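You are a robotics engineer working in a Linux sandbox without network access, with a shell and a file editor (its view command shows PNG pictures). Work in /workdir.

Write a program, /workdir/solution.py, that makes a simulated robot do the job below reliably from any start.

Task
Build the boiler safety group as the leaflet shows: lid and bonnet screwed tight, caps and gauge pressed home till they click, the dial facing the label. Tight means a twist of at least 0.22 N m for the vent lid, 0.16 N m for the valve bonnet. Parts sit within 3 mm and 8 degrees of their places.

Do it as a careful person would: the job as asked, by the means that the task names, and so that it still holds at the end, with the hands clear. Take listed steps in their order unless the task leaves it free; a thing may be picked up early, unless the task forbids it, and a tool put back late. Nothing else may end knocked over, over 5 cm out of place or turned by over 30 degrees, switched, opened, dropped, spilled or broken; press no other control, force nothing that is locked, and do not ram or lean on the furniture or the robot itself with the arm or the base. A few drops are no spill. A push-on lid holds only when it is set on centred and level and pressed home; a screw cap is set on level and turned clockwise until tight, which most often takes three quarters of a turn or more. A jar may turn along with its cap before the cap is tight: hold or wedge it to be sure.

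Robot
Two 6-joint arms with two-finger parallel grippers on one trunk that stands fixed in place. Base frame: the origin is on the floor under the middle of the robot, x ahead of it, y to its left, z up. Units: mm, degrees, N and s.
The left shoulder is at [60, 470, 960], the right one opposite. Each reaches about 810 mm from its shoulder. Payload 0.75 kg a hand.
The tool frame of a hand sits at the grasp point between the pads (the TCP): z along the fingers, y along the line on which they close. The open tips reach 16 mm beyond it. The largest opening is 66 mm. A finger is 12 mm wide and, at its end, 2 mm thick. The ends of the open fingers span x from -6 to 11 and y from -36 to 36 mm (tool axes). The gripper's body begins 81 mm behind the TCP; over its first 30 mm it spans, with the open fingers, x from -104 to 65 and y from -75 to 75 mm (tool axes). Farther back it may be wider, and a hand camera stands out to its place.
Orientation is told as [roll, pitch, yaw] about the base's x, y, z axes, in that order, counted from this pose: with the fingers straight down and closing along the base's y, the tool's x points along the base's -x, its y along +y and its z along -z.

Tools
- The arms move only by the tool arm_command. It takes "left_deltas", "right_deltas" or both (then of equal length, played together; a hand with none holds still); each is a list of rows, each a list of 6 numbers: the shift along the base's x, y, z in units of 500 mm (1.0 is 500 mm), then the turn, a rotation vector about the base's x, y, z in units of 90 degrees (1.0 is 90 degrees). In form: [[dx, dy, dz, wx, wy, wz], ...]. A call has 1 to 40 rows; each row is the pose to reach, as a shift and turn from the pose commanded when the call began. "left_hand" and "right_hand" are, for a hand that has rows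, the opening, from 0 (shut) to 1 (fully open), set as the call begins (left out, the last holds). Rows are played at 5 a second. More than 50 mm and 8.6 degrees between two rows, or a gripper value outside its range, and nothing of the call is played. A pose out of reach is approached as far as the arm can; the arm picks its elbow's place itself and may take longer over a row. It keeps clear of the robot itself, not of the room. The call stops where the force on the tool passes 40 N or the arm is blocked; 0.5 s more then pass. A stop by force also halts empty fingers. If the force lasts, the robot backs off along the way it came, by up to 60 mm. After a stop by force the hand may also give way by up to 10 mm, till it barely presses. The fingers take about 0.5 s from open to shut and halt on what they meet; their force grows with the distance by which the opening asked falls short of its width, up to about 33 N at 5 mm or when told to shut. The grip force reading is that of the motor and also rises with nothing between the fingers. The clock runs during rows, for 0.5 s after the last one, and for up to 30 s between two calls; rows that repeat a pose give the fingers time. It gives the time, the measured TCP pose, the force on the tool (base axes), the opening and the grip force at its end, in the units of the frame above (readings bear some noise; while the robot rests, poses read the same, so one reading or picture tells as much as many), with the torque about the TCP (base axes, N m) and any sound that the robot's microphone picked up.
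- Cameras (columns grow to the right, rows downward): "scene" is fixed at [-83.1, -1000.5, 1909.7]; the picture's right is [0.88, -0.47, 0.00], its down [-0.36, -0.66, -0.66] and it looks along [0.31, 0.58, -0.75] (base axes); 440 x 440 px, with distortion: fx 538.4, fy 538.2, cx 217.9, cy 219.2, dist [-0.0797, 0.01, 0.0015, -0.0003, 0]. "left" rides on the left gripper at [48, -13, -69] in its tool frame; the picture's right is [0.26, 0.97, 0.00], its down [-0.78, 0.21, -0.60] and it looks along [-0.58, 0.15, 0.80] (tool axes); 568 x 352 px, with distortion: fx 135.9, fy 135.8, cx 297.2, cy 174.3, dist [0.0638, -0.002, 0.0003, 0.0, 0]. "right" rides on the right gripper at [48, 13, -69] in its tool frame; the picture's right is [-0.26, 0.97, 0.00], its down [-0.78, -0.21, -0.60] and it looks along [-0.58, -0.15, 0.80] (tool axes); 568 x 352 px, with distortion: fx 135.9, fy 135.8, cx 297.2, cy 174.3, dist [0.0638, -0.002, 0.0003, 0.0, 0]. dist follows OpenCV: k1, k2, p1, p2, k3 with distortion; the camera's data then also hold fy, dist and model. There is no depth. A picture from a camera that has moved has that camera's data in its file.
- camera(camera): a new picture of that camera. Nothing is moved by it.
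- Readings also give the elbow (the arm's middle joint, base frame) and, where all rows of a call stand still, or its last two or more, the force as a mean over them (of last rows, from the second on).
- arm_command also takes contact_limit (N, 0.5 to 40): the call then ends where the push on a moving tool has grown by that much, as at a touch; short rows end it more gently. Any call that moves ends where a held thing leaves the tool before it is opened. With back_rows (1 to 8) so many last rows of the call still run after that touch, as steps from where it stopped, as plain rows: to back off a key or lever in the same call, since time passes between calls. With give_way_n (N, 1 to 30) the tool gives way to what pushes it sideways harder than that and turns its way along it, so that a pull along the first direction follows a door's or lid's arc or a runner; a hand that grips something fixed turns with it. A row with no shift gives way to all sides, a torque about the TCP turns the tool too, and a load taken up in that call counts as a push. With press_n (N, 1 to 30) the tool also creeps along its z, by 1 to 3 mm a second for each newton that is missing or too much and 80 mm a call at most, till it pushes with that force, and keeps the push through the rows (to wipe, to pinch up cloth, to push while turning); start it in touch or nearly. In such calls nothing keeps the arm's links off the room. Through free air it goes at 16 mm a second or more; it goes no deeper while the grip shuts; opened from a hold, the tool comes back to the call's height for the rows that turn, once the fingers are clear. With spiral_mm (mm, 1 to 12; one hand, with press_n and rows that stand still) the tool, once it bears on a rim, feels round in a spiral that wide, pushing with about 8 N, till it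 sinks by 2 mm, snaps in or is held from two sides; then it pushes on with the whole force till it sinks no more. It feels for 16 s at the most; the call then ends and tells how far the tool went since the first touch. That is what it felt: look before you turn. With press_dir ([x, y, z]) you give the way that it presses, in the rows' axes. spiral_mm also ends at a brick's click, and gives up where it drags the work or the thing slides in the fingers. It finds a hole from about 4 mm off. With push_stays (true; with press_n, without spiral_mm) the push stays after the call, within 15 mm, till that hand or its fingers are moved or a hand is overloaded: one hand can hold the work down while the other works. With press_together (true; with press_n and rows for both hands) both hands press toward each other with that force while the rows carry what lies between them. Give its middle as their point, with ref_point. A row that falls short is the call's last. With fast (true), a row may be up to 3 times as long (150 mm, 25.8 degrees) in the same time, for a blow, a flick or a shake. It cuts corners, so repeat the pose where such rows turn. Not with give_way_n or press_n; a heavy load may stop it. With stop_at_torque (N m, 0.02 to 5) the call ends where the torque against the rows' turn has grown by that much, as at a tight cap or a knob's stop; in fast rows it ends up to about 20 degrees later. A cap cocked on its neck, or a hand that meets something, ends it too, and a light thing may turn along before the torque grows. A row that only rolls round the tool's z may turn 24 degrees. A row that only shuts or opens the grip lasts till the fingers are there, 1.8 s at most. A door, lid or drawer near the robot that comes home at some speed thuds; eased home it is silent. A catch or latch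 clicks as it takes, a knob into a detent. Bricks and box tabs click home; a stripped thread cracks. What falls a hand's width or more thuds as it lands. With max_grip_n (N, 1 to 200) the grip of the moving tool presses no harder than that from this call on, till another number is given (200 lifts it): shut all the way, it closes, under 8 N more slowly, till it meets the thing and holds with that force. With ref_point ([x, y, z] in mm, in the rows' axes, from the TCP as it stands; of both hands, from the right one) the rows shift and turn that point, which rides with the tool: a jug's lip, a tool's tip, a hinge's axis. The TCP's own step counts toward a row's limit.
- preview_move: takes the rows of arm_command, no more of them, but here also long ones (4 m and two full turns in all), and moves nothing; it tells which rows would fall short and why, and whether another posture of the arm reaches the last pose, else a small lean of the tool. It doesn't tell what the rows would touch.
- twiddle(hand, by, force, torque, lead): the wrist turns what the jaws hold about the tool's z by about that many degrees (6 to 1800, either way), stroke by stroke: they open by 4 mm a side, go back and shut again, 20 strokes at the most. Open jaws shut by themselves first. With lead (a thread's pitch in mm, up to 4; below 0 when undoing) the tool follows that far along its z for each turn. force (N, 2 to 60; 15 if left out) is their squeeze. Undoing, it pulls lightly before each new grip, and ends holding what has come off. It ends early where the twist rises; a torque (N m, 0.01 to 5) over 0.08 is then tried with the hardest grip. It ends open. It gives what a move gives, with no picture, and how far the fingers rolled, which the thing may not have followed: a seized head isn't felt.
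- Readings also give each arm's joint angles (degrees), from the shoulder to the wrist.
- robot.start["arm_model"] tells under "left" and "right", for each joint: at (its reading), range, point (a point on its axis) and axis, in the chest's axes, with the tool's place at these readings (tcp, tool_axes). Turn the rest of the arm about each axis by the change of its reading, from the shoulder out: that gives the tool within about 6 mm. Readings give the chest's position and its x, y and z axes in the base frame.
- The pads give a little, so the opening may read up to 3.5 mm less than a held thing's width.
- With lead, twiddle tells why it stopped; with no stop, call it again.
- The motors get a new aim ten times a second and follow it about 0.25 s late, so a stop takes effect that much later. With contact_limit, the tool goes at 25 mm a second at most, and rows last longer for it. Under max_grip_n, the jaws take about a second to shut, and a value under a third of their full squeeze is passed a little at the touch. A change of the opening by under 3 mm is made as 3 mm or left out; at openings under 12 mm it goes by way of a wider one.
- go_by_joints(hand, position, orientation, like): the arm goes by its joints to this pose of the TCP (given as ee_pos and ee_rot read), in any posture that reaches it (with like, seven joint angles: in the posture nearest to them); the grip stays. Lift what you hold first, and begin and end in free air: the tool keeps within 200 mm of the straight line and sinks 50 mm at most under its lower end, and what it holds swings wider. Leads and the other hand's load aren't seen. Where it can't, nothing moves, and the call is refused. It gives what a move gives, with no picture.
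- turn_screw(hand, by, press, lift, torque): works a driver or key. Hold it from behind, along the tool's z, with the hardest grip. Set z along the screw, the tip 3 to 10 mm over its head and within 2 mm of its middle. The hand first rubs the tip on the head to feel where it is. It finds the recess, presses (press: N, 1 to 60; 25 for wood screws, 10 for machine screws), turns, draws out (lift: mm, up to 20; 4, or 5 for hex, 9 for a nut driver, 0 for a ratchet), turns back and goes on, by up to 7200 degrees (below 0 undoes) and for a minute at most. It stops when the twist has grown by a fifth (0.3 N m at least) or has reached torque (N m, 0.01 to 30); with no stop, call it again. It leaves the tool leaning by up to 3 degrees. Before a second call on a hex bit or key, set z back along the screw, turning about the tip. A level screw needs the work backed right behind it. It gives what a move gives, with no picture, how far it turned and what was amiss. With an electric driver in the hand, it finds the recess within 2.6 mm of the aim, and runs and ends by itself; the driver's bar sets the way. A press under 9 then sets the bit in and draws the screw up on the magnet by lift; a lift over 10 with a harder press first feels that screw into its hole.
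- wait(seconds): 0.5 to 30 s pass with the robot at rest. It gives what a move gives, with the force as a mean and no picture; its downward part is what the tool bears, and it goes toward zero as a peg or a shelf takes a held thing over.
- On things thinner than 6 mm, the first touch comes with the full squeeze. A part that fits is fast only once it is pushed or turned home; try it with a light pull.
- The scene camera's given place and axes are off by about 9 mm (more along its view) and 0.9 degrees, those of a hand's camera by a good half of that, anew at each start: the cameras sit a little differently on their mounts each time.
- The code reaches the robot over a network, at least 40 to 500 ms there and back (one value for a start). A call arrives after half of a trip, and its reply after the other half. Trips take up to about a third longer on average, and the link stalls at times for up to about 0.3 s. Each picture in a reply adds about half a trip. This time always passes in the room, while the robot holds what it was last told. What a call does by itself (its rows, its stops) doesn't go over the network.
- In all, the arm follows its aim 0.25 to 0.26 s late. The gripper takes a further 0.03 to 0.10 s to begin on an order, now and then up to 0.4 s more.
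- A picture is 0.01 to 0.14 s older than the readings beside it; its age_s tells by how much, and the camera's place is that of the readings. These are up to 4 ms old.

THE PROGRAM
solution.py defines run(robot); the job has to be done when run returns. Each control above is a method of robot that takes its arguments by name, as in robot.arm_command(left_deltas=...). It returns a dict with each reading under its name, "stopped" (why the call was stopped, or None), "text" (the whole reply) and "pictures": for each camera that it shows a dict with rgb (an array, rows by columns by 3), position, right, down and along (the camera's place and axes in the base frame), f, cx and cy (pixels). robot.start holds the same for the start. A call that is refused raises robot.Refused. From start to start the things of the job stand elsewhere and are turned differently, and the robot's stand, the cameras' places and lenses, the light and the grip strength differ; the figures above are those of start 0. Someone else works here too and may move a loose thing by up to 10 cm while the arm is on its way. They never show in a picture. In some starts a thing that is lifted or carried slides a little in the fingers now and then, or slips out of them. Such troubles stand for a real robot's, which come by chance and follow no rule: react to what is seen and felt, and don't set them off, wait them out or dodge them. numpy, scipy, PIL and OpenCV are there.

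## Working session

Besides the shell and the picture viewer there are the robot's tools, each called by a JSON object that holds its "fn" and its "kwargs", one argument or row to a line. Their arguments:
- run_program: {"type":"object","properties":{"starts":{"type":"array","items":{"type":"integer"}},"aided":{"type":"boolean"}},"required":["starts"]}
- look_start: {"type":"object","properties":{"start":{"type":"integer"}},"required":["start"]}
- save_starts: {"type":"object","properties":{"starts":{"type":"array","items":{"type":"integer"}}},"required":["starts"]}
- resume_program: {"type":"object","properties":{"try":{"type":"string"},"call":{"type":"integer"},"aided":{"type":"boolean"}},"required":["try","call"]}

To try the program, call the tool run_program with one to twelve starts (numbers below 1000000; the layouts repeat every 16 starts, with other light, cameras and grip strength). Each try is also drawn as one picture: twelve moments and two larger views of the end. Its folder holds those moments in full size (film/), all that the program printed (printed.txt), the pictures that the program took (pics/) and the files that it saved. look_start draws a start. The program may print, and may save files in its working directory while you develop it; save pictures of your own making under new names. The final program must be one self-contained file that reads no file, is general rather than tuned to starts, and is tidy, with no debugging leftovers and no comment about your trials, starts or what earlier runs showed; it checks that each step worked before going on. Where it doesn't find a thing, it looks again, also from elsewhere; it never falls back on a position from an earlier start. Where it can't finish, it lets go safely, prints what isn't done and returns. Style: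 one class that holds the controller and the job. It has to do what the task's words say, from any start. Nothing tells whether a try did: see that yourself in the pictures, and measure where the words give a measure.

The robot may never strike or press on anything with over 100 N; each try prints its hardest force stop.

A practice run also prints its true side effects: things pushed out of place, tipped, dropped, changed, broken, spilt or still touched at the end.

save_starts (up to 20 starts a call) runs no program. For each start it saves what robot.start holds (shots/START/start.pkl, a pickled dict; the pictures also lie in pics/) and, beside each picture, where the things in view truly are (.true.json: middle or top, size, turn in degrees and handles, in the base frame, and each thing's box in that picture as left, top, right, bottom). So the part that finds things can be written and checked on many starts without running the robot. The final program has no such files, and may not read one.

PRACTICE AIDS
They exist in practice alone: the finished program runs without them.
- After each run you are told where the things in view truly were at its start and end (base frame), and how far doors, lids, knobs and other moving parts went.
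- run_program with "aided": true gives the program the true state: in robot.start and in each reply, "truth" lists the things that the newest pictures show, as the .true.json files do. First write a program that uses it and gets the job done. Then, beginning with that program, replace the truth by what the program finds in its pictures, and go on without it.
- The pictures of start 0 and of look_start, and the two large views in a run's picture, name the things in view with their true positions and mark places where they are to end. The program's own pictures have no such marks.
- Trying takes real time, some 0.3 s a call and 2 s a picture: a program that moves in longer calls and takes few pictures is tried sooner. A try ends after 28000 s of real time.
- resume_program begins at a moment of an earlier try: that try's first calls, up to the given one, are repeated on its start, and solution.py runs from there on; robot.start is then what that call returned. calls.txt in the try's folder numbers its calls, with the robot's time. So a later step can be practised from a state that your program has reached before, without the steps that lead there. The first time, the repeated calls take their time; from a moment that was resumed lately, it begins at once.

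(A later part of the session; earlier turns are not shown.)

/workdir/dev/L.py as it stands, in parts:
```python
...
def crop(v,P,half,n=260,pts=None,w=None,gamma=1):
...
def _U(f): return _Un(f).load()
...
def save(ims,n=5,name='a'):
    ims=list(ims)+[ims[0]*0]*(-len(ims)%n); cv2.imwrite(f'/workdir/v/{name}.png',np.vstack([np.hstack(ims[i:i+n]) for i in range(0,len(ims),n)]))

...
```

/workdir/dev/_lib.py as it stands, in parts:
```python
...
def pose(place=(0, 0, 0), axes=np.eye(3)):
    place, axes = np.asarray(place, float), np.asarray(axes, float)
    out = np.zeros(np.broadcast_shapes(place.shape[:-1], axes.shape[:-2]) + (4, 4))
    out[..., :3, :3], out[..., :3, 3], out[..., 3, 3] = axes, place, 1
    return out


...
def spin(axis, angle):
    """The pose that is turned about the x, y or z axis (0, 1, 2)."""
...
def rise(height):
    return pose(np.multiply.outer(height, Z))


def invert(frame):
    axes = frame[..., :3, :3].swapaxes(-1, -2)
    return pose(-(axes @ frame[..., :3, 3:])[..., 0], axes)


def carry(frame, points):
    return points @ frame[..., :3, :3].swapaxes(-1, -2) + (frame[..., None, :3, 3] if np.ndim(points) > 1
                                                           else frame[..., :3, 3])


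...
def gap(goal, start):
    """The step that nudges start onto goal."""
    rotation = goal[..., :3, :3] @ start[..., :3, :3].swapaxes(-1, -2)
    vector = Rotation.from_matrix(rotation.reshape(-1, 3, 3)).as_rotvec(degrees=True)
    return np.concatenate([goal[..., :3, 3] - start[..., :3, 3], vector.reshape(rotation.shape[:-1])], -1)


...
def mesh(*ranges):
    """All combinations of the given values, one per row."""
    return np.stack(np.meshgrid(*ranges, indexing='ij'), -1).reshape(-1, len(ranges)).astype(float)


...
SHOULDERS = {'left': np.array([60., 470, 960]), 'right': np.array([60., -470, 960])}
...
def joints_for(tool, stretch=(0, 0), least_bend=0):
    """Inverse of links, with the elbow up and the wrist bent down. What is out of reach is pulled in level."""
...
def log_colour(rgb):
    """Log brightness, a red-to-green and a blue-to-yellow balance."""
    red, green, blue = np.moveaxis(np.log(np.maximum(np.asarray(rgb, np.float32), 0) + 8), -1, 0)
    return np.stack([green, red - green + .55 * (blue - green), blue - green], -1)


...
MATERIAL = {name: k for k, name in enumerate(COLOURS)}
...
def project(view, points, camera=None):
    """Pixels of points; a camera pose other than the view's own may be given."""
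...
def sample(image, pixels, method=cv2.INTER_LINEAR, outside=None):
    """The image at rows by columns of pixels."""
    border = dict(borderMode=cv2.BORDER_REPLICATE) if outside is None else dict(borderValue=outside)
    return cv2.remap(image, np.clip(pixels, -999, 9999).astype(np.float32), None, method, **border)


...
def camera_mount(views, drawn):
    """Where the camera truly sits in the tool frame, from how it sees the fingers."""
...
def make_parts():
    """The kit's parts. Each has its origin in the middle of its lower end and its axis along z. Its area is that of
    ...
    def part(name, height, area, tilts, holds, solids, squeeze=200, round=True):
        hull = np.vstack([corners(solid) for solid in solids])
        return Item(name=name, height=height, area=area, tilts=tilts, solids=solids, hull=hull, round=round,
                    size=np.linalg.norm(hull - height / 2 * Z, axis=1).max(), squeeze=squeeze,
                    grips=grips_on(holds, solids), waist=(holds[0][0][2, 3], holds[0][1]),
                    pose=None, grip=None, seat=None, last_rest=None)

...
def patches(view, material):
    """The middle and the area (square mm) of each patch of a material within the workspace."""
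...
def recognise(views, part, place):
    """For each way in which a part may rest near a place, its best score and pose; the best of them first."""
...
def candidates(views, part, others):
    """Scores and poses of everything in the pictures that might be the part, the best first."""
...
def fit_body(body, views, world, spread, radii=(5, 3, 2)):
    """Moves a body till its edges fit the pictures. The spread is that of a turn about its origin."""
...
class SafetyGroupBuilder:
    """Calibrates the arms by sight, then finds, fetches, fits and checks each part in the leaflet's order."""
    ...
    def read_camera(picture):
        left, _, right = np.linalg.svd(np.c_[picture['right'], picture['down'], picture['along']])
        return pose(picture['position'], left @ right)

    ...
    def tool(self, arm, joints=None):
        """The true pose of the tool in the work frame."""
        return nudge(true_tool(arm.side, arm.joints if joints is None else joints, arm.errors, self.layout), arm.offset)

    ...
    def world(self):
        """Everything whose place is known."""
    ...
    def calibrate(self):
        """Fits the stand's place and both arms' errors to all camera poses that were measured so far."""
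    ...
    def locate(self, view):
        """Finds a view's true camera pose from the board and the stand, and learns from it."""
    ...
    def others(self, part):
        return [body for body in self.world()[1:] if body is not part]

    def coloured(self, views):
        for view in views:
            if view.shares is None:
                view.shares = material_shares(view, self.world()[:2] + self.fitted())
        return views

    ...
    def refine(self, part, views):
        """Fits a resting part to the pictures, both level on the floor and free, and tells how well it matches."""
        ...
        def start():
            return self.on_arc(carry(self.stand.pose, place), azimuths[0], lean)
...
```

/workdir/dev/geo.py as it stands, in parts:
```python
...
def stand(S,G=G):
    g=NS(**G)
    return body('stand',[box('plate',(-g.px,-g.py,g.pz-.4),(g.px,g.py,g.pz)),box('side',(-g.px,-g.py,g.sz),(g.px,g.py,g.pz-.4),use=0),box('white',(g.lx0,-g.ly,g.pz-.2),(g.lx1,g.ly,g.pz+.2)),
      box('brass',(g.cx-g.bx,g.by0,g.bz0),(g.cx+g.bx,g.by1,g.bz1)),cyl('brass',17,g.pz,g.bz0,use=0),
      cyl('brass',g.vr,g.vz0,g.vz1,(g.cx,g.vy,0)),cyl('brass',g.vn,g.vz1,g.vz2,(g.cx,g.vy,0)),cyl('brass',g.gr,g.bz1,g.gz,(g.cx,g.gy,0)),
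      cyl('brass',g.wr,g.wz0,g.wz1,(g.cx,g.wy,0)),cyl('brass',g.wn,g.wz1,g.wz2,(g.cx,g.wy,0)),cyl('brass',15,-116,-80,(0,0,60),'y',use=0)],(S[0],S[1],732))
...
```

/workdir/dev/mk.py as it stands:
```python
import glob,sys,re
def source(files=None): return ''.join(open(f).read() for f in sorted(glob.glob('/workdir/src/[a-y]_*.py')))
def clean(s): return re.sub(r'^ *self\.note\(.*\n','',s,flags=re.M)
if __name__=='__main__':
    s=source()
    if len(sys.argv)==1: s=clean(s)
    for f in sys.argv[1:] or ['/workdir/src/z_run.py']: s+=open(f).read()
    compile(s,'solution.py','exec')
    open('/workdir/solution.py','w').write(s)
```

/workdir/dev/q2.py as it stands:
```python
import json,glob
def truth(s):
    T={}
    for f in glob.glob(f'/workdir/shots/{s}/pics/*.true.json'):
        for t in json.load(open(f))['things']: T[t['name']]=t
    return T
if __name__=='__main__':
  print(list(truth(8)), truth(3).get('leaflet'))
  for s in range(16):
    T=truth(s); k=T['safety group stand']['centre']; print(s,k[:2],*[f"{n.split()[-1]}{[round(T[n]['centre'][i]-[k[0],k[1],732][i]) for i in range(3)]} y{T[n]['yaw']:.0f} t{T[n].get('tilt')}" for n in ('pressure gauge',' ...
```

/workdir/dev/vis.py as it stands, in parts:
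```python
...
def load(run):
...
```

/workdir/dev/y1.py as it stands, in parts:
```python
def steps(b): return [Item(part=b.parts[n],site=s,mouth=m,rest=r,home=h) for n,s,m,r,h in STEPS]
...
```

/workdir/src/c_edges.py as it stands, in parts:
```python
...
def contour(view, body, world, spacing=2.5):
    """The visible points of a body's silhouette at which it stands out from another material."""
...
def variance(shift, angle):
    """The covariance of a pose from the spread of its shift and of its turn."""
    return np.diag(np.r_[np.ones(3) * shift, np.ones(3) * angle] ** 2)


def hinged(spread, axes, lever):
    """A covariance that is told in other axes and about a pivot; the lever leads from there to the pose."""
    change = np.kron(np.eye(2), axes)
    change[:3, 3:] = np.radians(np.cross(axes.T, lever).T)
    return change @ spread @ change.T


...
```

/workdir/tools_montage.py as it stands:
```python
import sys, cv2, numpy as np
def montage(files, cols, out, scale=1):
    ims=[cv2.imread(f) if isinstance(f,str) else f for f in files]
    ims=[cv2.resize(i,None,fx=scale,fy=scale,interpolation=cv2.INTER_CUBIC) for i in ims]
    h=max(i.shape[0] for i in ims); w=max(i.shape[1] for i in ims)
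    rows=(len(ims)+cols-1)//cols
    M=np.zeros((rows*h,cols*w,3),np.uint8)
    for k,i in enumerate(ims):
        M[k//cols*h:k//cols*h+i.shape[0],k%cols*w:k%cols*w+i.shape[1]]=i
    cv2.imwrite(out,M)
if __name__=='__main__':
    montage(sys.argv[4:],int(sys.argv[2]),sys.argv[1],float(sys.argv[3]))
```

View /workdir/v/a.png

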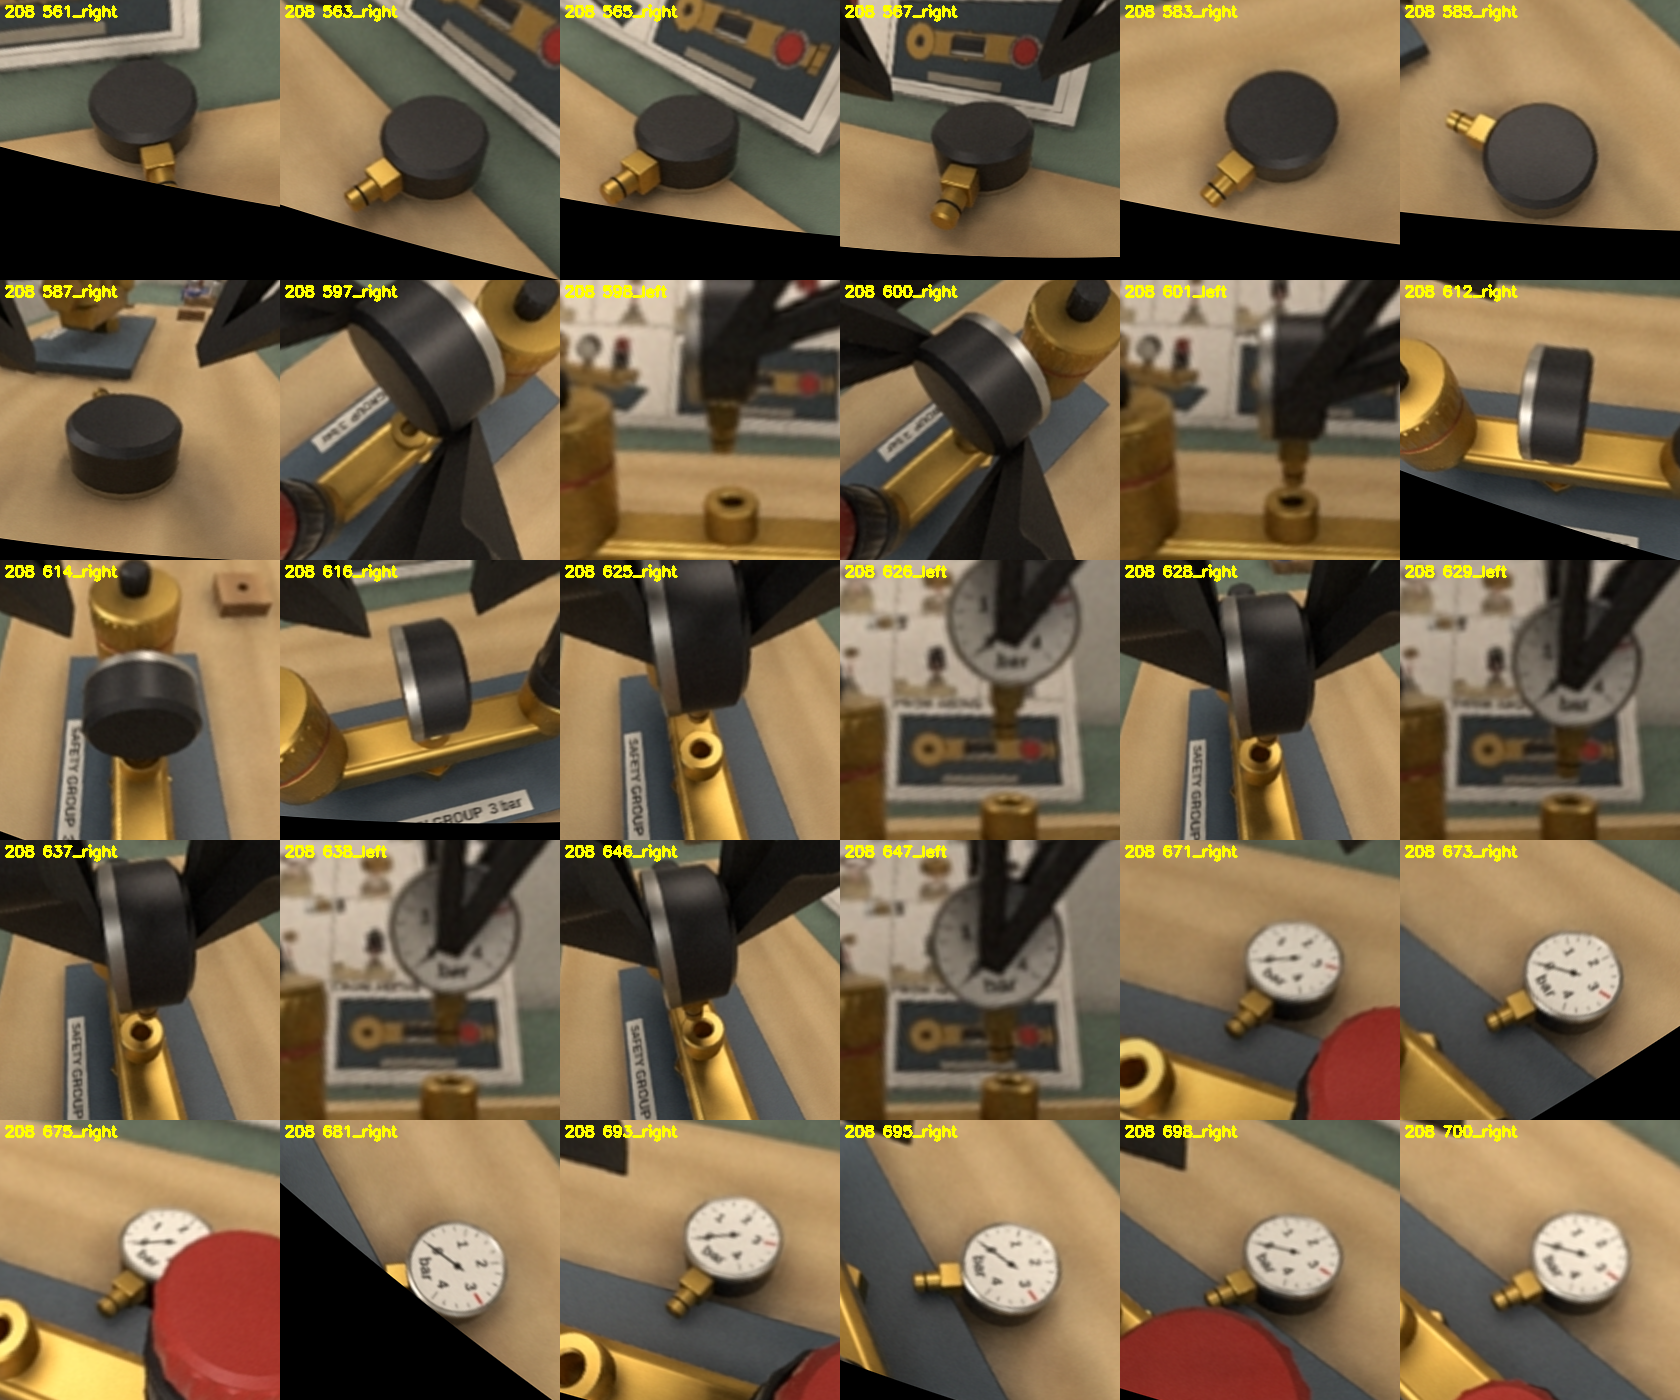

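```bash
cd /workdir/dev; cat >> L.py <<'E'

class PicRobot(Dummy):
    def __init__(s,run):
        s.truth={}; s.files={int(f.split('/')[-1].split('_')[0]):f for f in glob.glob(f'/workdir/runs/{run}/pics/*.json') if '/000_' not in f}
        s.start=dict(pickle.load(open('/workdir/shots/2/start.pkl','rb')))
    def pic(s,n):
        f=s.files[n]; j=json.load(open(f)); j['rgb']=cv2.imread(f[:-4]+'png')[...,::-1].copy(); return j
    def camera(s,camera): return {'pictures':{camera:s.pic(s.next)}}
def shot(b,n,opening=66,how='look'):
    r=b.robot; r.next=n; arm=b.arms['right' in r.files[n]]; arm.opening=opening
    q=joints_for(pose(-SHOULDERS[arm.side])@b.read_camera(r.pic(n))@invert(arm.drawn_mount))
    if abs(q-arm.joints).max()>8: arm.offset=np.zeros(6)
    return getattr(b,how)(arm)
def rebuild(run,sx,sy):
    r=PicRobot(run); b=SafetyGroupBuilder(r); b.layout=b.rough_layout=np.array([sx,sy,732,0.]); ns=sorted(r.files)
    for arm,own in zip(b.arms,(ns[:9],ns[9:18])):
        views=[]
        for k,n in enumerate(own):
            v=shot(b,n,how='snap'); b.locate(v); views.append(v)
            if 0<k<4: arm.mount=camera_mount(views,arm.drawn_mount); b.calibrate()
        arm.joints=np.array([-8.*arm.sign,-15,112,0,80,0])
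    b.note=lambda *a,**k:None
    return b
def seat(b,count):
    for s in b.steps[:count]: s.part.seat=pose(s.site+s.home*Z)
    b.world()
E
cat > z5.py <<'E'
from L import *
b=rebuild('050_start208',473,-30); seat(b,9); b.stand_pushed=True
V={}
for n in (612,614,616): V[n]=shot(b,n,66 if n<616 else 36.6)
for n in (625,626,628,629,637,638,646,647): V[n]=shot(b,n,23 if 'right' in b.robot.files[n] else 66); V[n].tool=b.tool(b.arms[1])
b.arms[0].joints=np.array([-8.,-15,112,0,80,0])
for n in (671,673,675,677,679,681,683,685,691,693,695,698,700,702,704): V[n]=shot(b,n)
print(b.stand.pose[:3,3],[(n,round(v.support,2)) for n,v in V.items()])
b.robot=None; del b.note; pickle.dump((b,V),open('b208.pkl','wb'))
E
time python z5.py; grep -h "gauge" ../runs/0{35,39,41}_*/notes.txt | grep -c "aimed"; for d in ../runs/0{35,39,41}_*; do echo $d $(grep -h "gauge" $d/notes.txt | awk '{printf "%s ",$3}' | sed 's/lower //g; s/find //g; s/shut //g; s/press /p/g'); done
```

```text
[0.61 0.09 0.  ] [(612, np.float64(0.75)), (614, np.float64(0.71)), (616, np.float64(0.76)), (625, np.float64(0.59)), (626, np.float64(0.82)), (628, np.float64(0.62)), (629, np.float64(0.82)), (637, np.float64(0.64)), (638, np.float64(0.83)), (646, np.float64(0.65)), (647, np.float64(0.83)), (671, np.float64(0.76)), (673, np.float64(0.77)), (675, np.float64(0.79)), (677, np.float64(0.76)), (679, np.float64(0.75)), (681, np.float64(0.89)), (683, np.float64(0.75)), (685, np.float64(0.78)), (691, np.float64(0.75)), (693, np.float64(0.85)), (695, np.float64(0.7)), (698, np.float64(0.69)), (700, np.float64(0.74)), (702, np.float64(0.72)), (704, np.float64(0.78))]
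98
../runs/035_start160 take load take load load aimed take load load aimed load aimed load aimed load aimed load aimed load aimed load aimed load aimed load aimed ppseat
../runs/035_start161 take load take load load aimed take load load aimed load aimed load aimed load aimed load aimed load aimed load aimed load aimed load aimed pppseat
../runs/035_start162 take load load aimed take load load aimed load aimed load aimed load aimed load aimed load aimed load aimed load aimed load aimed load aimed load aimed pppseat
../runs/035_start164 take load take load load aimed load aimed take load load aimed load aimed load aimed load aimed load aimed pppseat
../runs/035_start165 take load take load load aimed load aimed load aimed load aimed load aimed load aimed take load load aimed pppseat
../runs/035_start167 take load take load load aimed take load load aimed load aimed load aimed load aimed load aimed load aimed load aimed load aimed load aimed load aimed load aimed TROUBLE load TROUBLE TROUBLE TROUBLE TROUBLE TROUBLE TROUBLE
../runs/035_start168 take load load aimed load aimed pppseat
../runs/035_start171
../runs/035_start172 take load take load load aimed take load load aimed load aimed pppseat
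../runs/035_start174 take load take TROUBLE take load load aimed take load load aimed pppseat
../runs/039_start163
../runs/039_start166 take load load aimed misaimed take load load aimed pppseat
../runs/039_start169 take load take TROUBLE take load load aimed misaimed spiral take load load aimed spiral ppppppseat
../runs/039_start170 take load take load load aimed misaimed take load load aimed spiral ppppseat
../runs/039_start173
../runs/039_start175
../runs/039_start183 take load take load load aimed misaimed spiral load aimed spiral take load load aimed spiral load aimed spiral load aimed spiral pppppseat
../runs/039_start187 take load load aimed misaimed spiral load aimed spiral take TROUBLE take TROUBLE take TROUBLE take TROUBLE take load load aimed spiral ppseat
../runs/041_start179 take load take load load aimed take load load aimed load aimed spiral pppppppseat
../runs/041_start182
../runs/041_start185 take load take load load aimed load aimed take load load aimed load aimed spiral pppppseat
../runs/041_start188 take load take load load aimed load aimed spiral take load load aimed pppseat
../runs/041_start189 TROUBLE TROUBLE TROUBLE TROUBLE TROUBLE TROUBLE TROUBLE
../runs/041_start191 take load take load load aimed load aimed spiral take load load aimed load aimed spiral pppppseat
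real	0m8.073s
user	0m11.780s
sys	0m0.551s
```

```bash
cd /workdir/dev; sed -n 60,150p ../src/c_edges.py; cat > z6.py <<'E'
from L import *
b,V=_U(open('b208.pkl','rb')); g=b.parts['pressure gauge']; ims=[]
for a,c in ((625,626),(628,629),(637,638),(646,647)):
    views=[V[a],V[c]]; tool=V[a].tool; print(a,'tool',tool[:3,3])
    mid=carry(tool,np.array([2.4,0,3])); res=[]
    for roll in (-12,-6,0,6,12):
        g.pose=pose(mid)@spin(0,roll)@rise(-48); start=g.pose
        sp=hinged(variance([5,.5,5],[.7,4,.7]),tool[:3,:3],start[:3,3]-tool[:3,3])
        f=fit_body(g,views,b.world(),sp,(8,6,4,3,2,2)); res.append((f.support,g.pose))
        print('  ',roll,g.pose[:3,3],gap(g.pose,np.eye(4))[3:],round(f.support,3),f.count)
    g.pose=max(res,key=lambda r:r[0])[1]
    for v in views:
        pts=np.vstack([contour(v,g,b.world(),1.5).point,contour(v,b.stand,b.world(),2).point]); ims.append(crop(v,[0,0,95],50,420,pts,gamma=.7))
save(ims,4)
E
python z6.py
```

```text
            out = ring[(ring @ eye > half[0]) != seen]
            pieces.append((out * half[0] + end * half[2] * Z, np.cross(Z, out), out + end * Z))
            out = ring[((ring @ eye < solid.bore) != seen) & (solid.bore > 0)]
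            pieces.append((out * solid.bore + end * half[2] * Z, np.cross(Z, out), end * Z - out))
        if np.hypot(*eye[:2]) > half[0]:
            for side in (-1, 1):
                out = turn(Z * (heading(eye) + side * np.degrees(np.arccos(half[0] / np.hypot(*eye[:2])))))[:, 0]
                lines.append((out * half[0], 2, out))
    else:
        for i, j, k in ((0, 1, 2), (1, 2, 0), (2, 0, 1)):
            for u, v in ((-1, -1), (-1, 1), (1, -1), (1, 1)):
                if (u * eye[i] > half[i]) != (v * eye[j] > half[j]):
                    out = u * np.eye(3)[i] + v * np.eye(3)[j]
                    lines.append((out * half, k, out))
    for middle, k, out in lines:
        count = int(min(2 * half[k] / spacing + .6, 80))
        along = np.tile(np.eye(3)[k], (count, 1))
        points = middle + along * (half[k] * ((2 * np.arange(count)[:, None] + 1) / max(count, 1) - 1))
        pieces.append((points, along, np.tile(out, (count, 1))))
    return [np.vstack(column) for column in zip(*pieces)] if pieces else [np.zeros((0, 3))] * 3


def edge_points(view, points, along, out):
    """Edge points with their outward normals in space and in the picture, and the pixels per mm across them."""
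    normal = unit(np.cross(points - view.camera[:3, 3], along))
    normal *= np.sign(np.sum(normal * out, 1))[:, None]
    pixel = project(view, points)
    across = unit((project(view, points + .01 * unit(along)) - pixel)[:, ::-1] * [1, -1])
    gain = np.sum((project(view, points + .1 * normal) - pixel) * across, 1) / .1
    return Item(point=points, normal=normal, pixel=pixel, across=across * np.sign(gain)[:, None], gain=abs(gain))


def subset(edges, keep):
    return Item(**{key: value[keep] for key, value in vars(edges).items()})


def in_sight(view, points):
    """Which points lie inside the picture and are not behind the fingers."""
    local = carry(invert(view.camera), points)
    hidden = sample(view.hidden, project(view, points)[None], cv2.INTER_NEAREST, 1)[0]
    return (local[:, 2] > 10) & (np.hypot(local[:, 0], local[:, 1]) < 2.4 * local[:, 2]) & (hidden == 0)


def contour(view, body, world, spacing=2.5):
    """The visible points of a body's silhouette at which it stands out from another material."""
    eye, pieces = view.camera[:3, 3], []
    for solid in body.solids:
        if solid.exact:
            frame = body.pose @ solid.pose
            local = carry(invert(frame), eye)
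            distance = max(np.linalg.norm(np.maximum(abs(local) - solid.half, 0)), 40)
            points, along, out = outline(solid, local, spacing * distance / view.focal[0])
            pieces.append((carry(frame, points), along @ frame[:3, :3].T, out @ frame[:3, :3].T,
                           np.full(len(points), solid.material)))
    points, along, out, material = map(np.concatenate, zip(*pieces))
    edges = edge_points(view, points, along, out)
    edges.inside = edges.outside = material
    edges = subset(edges, in_sight(view, points))
    if len(edges.point):
        rays = edges.point - eye
        pixel = edges.normal * np.linalg.norm(rays, axis=1)[:, None] / view.focal[0]
        reach, seen, _ = cast(world, eye, np.vstack([rays + 1.5 * pixel, rays + .2 * pixel, rays - .1 * pixel]))
        reach, (edges.outside, beside, within) = reach[:len(rays)], seen.reshape(3, -1)
        edges = subset(edges, (reach > .91) & (edges.outside != edges.inside) & (beside == edges.outside)
                       & (within == edges.inside))
    return edges


def find_edges(view, edges, radius):
    """Pixels from each edge point to the matching colour step in the picture, and how far that is trusted."""
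    if not len(edges.point):
        return np.zeros(0), np.zeros(0)
    steps = np.arange(-radius - 3, radius + 3.01, .5)
    pixels = edges.pixel[:, None] + edges.across[:, None] * steps[:, None]
    aside = edges.across[:, None, ::-1] * [.8, -.8]
    colours = sum(sample(view.rgb, pixels + k * aside, cv2.INTER_CUBIC) / 3 for k in (-1, 0, 1))
    tone = log_colour(colours) - view.balance - COLOUR_MEAN[edges.outside, None]
    shade = np.clip(np.einsum('nkc,nc->nk', tone, CONTRAST[edges.inside, edges.outside]), -.1, 1)
    drop = (shade[:, 2:-10] + shade[:, 3:-9] + shade[:, 4:-8] - shade[:, 8:-4] - shade[:, 9:-3] - shade[:, 10:-2]) / 3
    score = drop * (1 - .35 * (steps[6:-6] / (radius + .5)) ** 2)
    score[sample(view.hidden, pixels[:, 6:-6], cv2.INTER_NEAREST, 1) > 0] = 0
    rows, best = np.arange(len(score)), score.argmax(1)
    strength = drop[rows, best] * (score[rows, best] > 0)
    mix = np.einsum('nkc,nc->nk', colours, colours[rows, best + 2] - colours[rows, best + 10])
    slope = np.zeros_like(mix)
    slope[:, 2:-2] = mix[:, :-4] + mix[:, 1:-3] - mix[:, 3:-1] - mix[:, 4:]
    peak = best + 3 + slope[rows[:, None], best[:, None] + np.arange(3, 10)].argmax(1)
    before, top, after = (slope[rows, peak + k] for k in (-1, 0, 1))
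    offset = steps[peak] + .5 * np.clip(.5 * (before - after) / np.minimum(before - 2 * top + after, -1e-6), -.5, .5)
    return offset, np.clip((strength - .2) / .3, 0, 1) * (top >= np.maximum(before, after))
Traceback (most recent call last):
  File "/workdir/dev/z6.py", line 2, in <module>
    b,V=_U(open('b208.pkl','rb')); g=b.parts['pressure gauge']; ims=[]
        ^^
NameError: name '_U' is not defined
```

View /workdir/v/a.png

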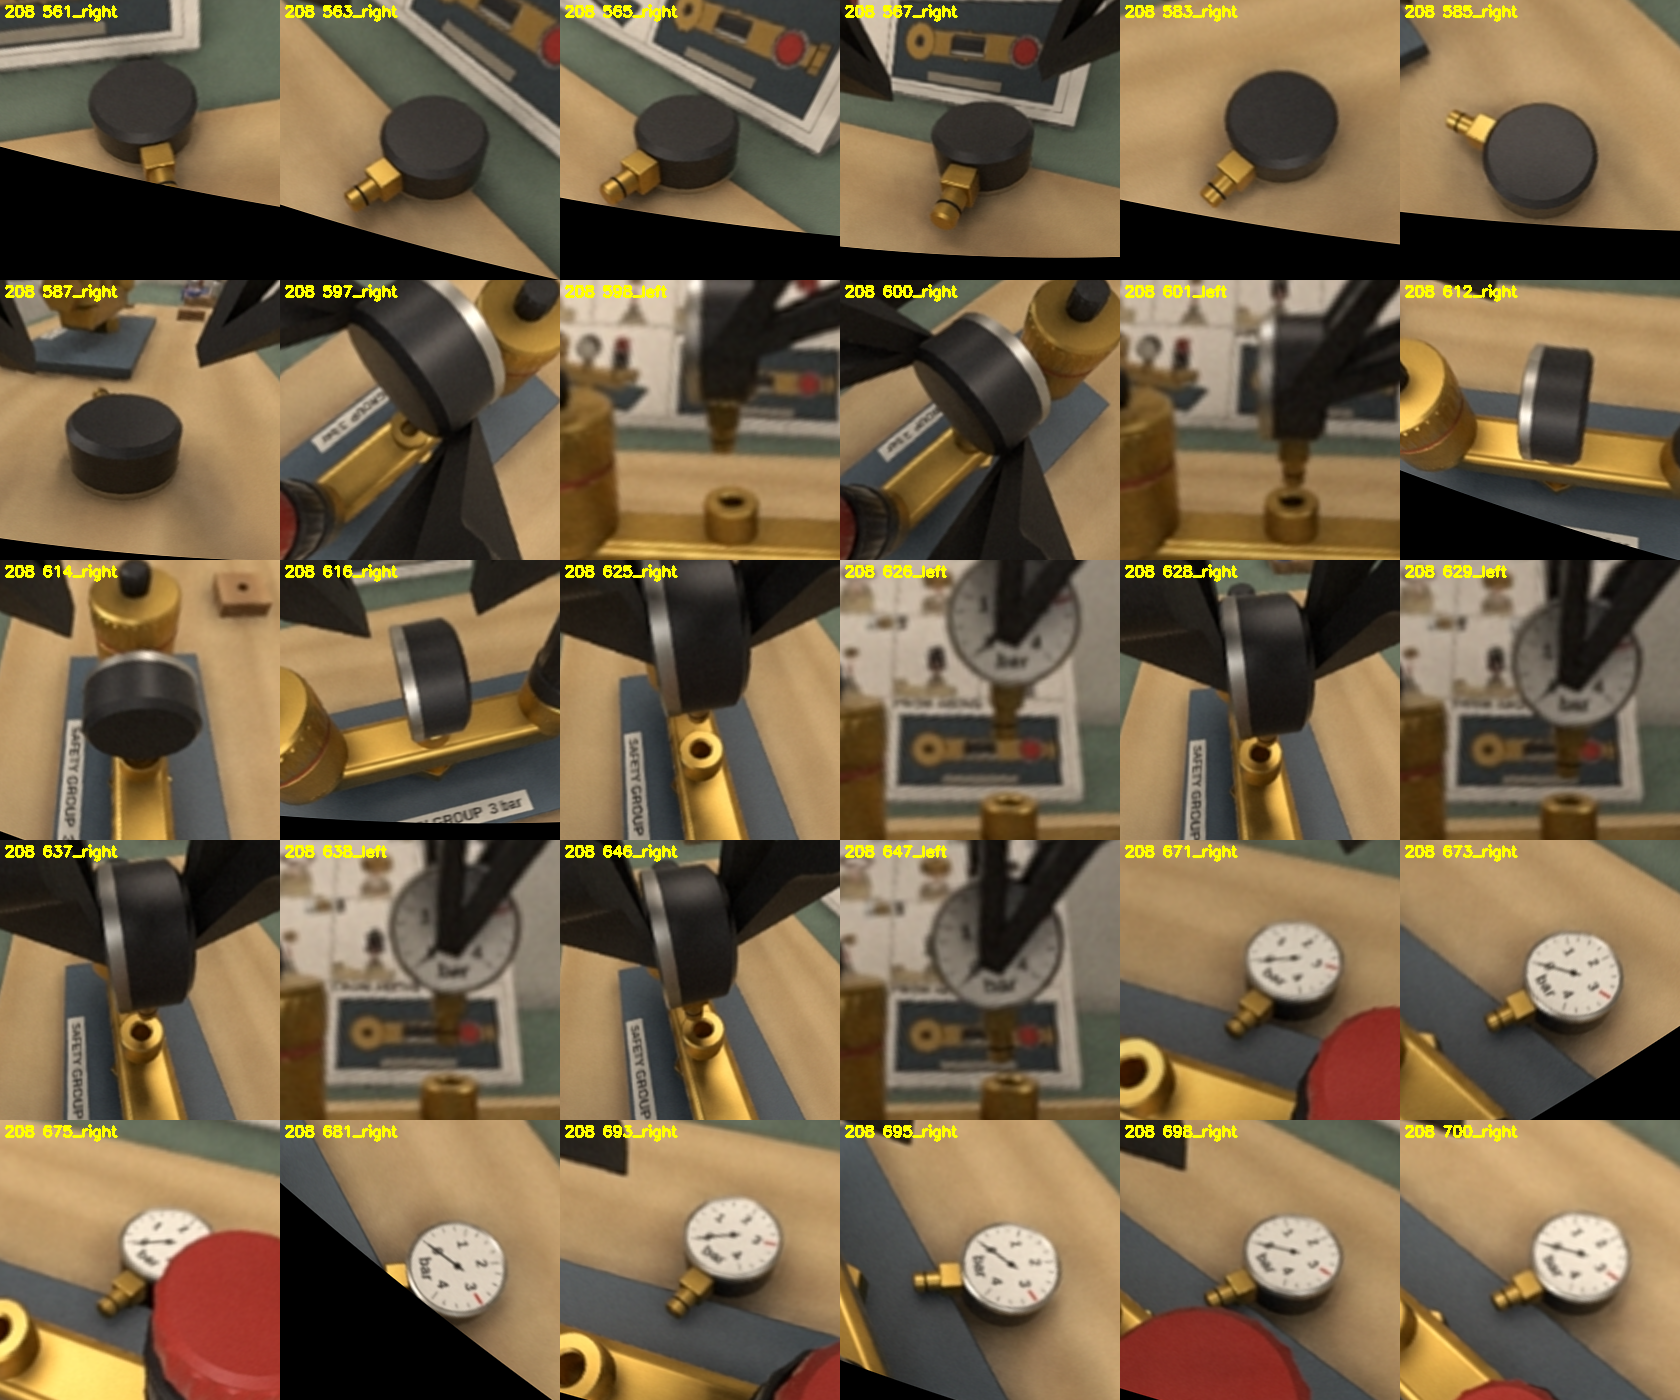

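```bash
cd /workdir/dev; sed -i "s/_U(open/pickle.load(open/" z6.py; python z6.py
```

```text
625 tool [ -0.88   2.52 152.16]
   -12 [-1.34  2.5  98.63] [-0.09  0.18 -0.14] 0.64 217
   -6 [-1.38  2.68 98.66] [ 0.16  0.22 -0.08] 0.638 216
   0 [-1.43  2.85 98.68] [ 0.39  0.25 -0.03] 0.634 217
   6 [-1.49  2.96 98.71] [0.59 0.29 0.09] 0.635 214
   12 [-1.57  3.14 98.74] [0.85 0.35 0.15] 0.636 213
628 tool [  2.89   0.39 135.41]
   -12 [ 2.04  0.94 81.99] [0.93 0.45 0.28] 0.535 184
   -6 [ 2.05  0.98 82.01] [1.   0.45 0.28] 0.536 183
   0 [ 1.99  1.06 82.04] [1.16 0.49 0.35] 0.536 182
   6 [ 2.06  1.28 82.02] [1.37 0.43 0.31] 0.539 180
   12 [ 2.04  1.45 82.02] [1.57 0.44 0.31] 0.539 181
637 tool [  1.96   1.11 140.41]
   -12 [ 1.44  0.92 86.88] [-0.01  0.06 -0.09] 0.584 184
   -6 [ 1.44  1.03 86.86] [ 0.11  0.06 -0.11] 0.583 182
   0 [ 1.43  1.13 86.87] [ 0.25  0.08 -0.1 ] 0.583 182
   6 [ 1.36  1.26 86.92] [ 0.46  0.13 -0.06] 0.59 181
   12 [ 1.35  1.36 86.94] [ 0.6   0.13 -0.04] 0.59 181
646 tool [ -3.04   8.41 134.18]
   -12 [-3.35  2.58 81.33] [-7.81  0.61  0.13] 0.617 189
   -6 [-3.3   2.91 81.27] [-7.43  0.58  0.07] 0.615 192
   0 [-3.31  4.45 81.1 ] [-5.6   0.6   0.02] 0.609 191
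   6 [-3.36  4.73 81.1 ] [-5.22  0.64  0.02] 0.6 194
   12 [-3.38  4.76 81.15] [-5.13  0.67  0.  ] 0.607 193
```

View /workdir/v/a.png

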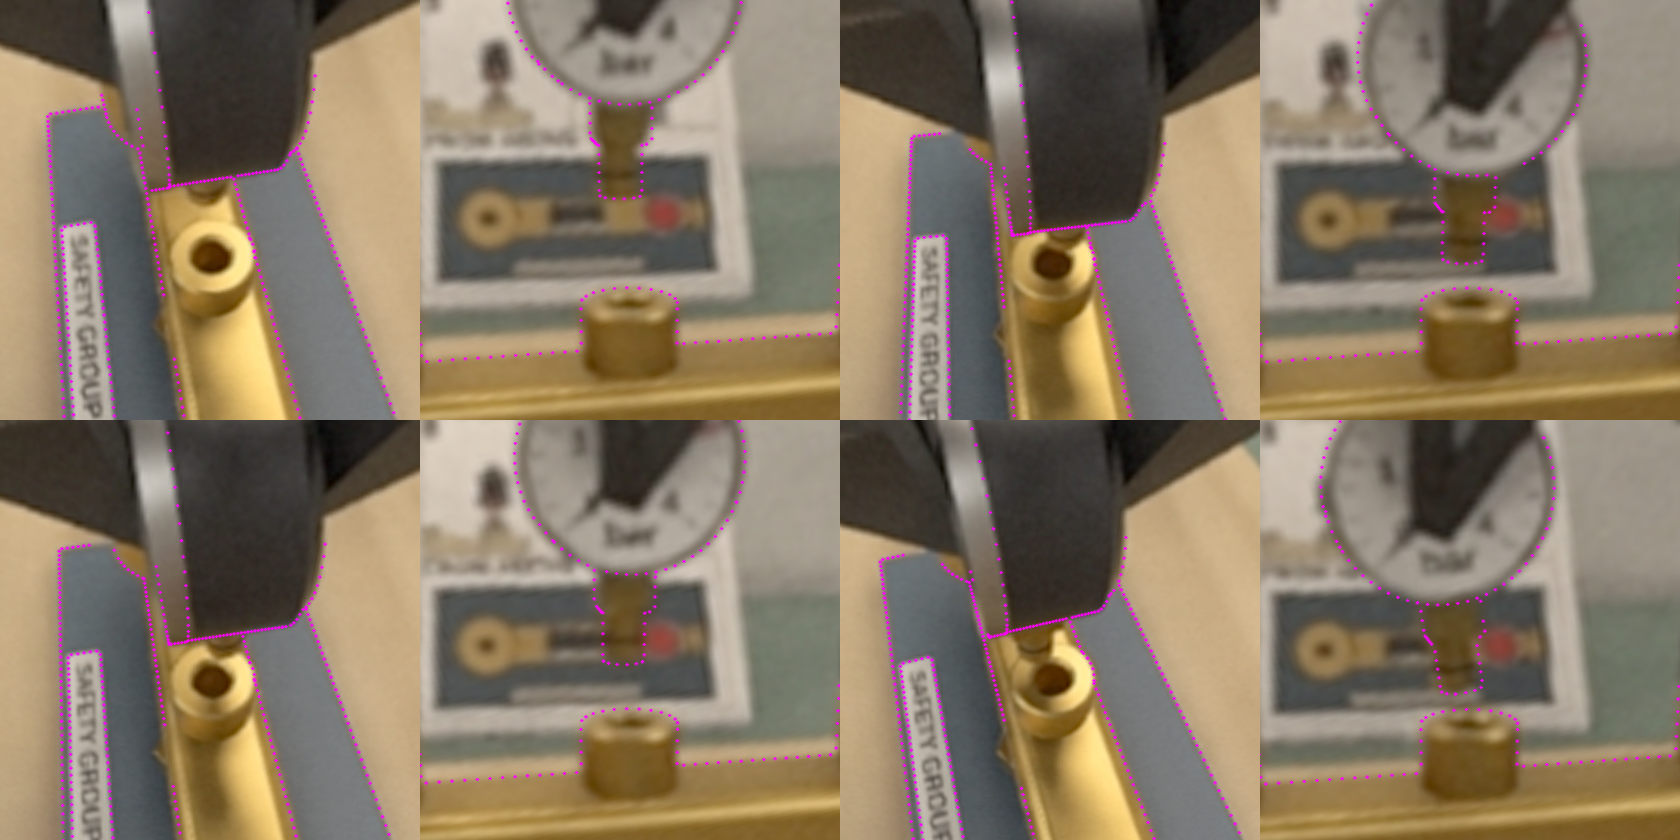

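```bash
cd /workdir/dev; cat > z7.py <<'E'
from L import *
b,V=pickle.load(open('b208.pkl','rb')); b.note=lambda *a,**k:None; b.parts['pressure gauge']=g=[p for p in make_parts() if p.name=='pressure gauge'][0]; g.pose=None
P=np.array([78,-22,24.]); ims=[]
for n in (671,673,681,693,695,700,704):
    v=V[n]; b.coloured([v]); px=project(v,P+mesh(np.linspace(-10,10,7),np.linspace(-10,10,7),[0]))[None]
    print(n,np.median(log_colour(sample(v.rgb,px))[0],0)-v.balance,{k:round(float(np.median(sample(v.shares[MATERIAL[k]],px))),2) for k in ('white','steel')},[(p.round().tolist(),round(a)) for k in ('black','white') for p,a in patches(v,MATERIAL[k]) if np.linalg.norm(p-P)<50])
    c=candidates([v],g,b.others(g)); print('   ',[(round(s,2),carry(f,48*Z).round().tolist(),f[2,0].round(1)) for s,f in c[:3]])
views=[V[n] for n in (693,695,698)]
for s,f in recognise(views,g,P*[1,1,.4])[:4]:
    g.pose=f; sc=b.refine(g,views); print(round(s,2),round(sc,2),carry(g.pose,48*Z),g.pose[2,:3])
    if not ims: ims=[crop(v,P,60,330,contour(v,g,b.world(),1.5).point) for v in views]
save(ims,3)
E
python z7.py
```

```text
671 [0.22 0.01 0.27] {'white': 0.98, 'steel': 0.44} [([63.0, -38.0, 10.0], 724), ([95.0, -30.0, 10.0], 1900), ([56.0, 17.0, 10.0], 22)]
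    [(np.float64(0.16), [83.0, -32.0, 18.0], np.float64(-1.0)), (np.float64(0.14), [91.0, -30.0, 9.0], np.float64(-1.0)), (np.float64(0.07), [82.0, -34.0, 18.0], np.float64(-1.0))]
673 [0.29 0.   0.25] {'white': 0.98, 'steel': 0.43} [([62.0, -43.0, 10.0], 772), ([92.0, -31.0, 10.0], 2268)]
    []
681 [0.28 0.01 0.26] {'white': 0.98, 'steel': 0.44} [([79.0, -55.0, 10.0], 85), ([55.0, 6.0, 10.0], 41), ([87.0, -29.0, 10.0], 2445)]
    []
693 [0.2  0.01 0.26] {'white': 0.98, 'steel': 0.45} [([60.0, -41.0, 10.0], 750), ([74.0, -12.0, 10.0], 17), ([93.0, -30.0, 10.0], 1985)]
    [(np.float64(0.14), [83.0, -32.0, 18.0], np.float64(-1.0)), (np.float64(0.12), [86.0, -30.0, 12.0], np.float64(-1.0)), (np.float64(0.07), [82.0, -31.0, 15.0], np.float64(-1.0))]
695 [0.24 0.01 0.26] {'white': 0.98, 'steel': 0.44} [([63.0, -49.0, 10.0], 986), ([90.0, -27.0, 10.0], 2146)]
    [(np.float64(0.13), [83.0, -30.0, 15.0], np.float64(-1.0)), (np.float64(0.1), [86.0, -28.0, 12.0], np.float64(-1.0)), (np.float64(0.04), [85.0, -32.0, 15.0], np.float64(-1.0))]
700 [0.22 0.01 0.26] {'white': 0.98, 'steel': 0.44} [([61.0, -44.0, 10.0], 893), ([91.0, -28.0, 10.0], 2082)]
    [(np.float64(0.1), [86.0, -30.0, 15.0], np.float64(-1.0)), (np.float64(0.09), [89.0, -30.0, 12.0], np.float64(-1.0)), (np.float64(0.02), [85.0, -32.0, 15.0], np.float64(-1.0))]
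704 [0.28 0.01 0.26] {'white': 0.98, 'steel': 0.44} [([65.0, -44.0, 10.0], 731), ([50.0, -4.0, 10.0], 71), ([88.0, -28.0, 10.0], 2284)]
    []Traceback (most recent call last):
  File "/workdir/dev/z7.py", line 9, in <module>
    for s,f in recognise(views,g,P*[1,1,.4])[:4]:
               ~~~~~~~~~^^^^^^^^^^^^^^^^^^^^
  File "/workdir/dev/_lib.py", line 755, in recognise
    scores = np.mean([silhouette_scores(view, part, frames, middles) for view in views], 0) - doubt
                      ~~~~~~~~~~~~~~~~~^^^^^^^^^^^^^^^^^^^^^^^^^^^^^
  File "/workdir/dev/_lib.py", line 726, in silhouette_scores
    shares = {solid.material: sample(view.shares[solid.material], project(view, window), outside=0)
                                     ~~~~~~~~~~~^^^^^^^^^^^^^^^^
TypeError: 'NoneType' object is not subscriptable
```

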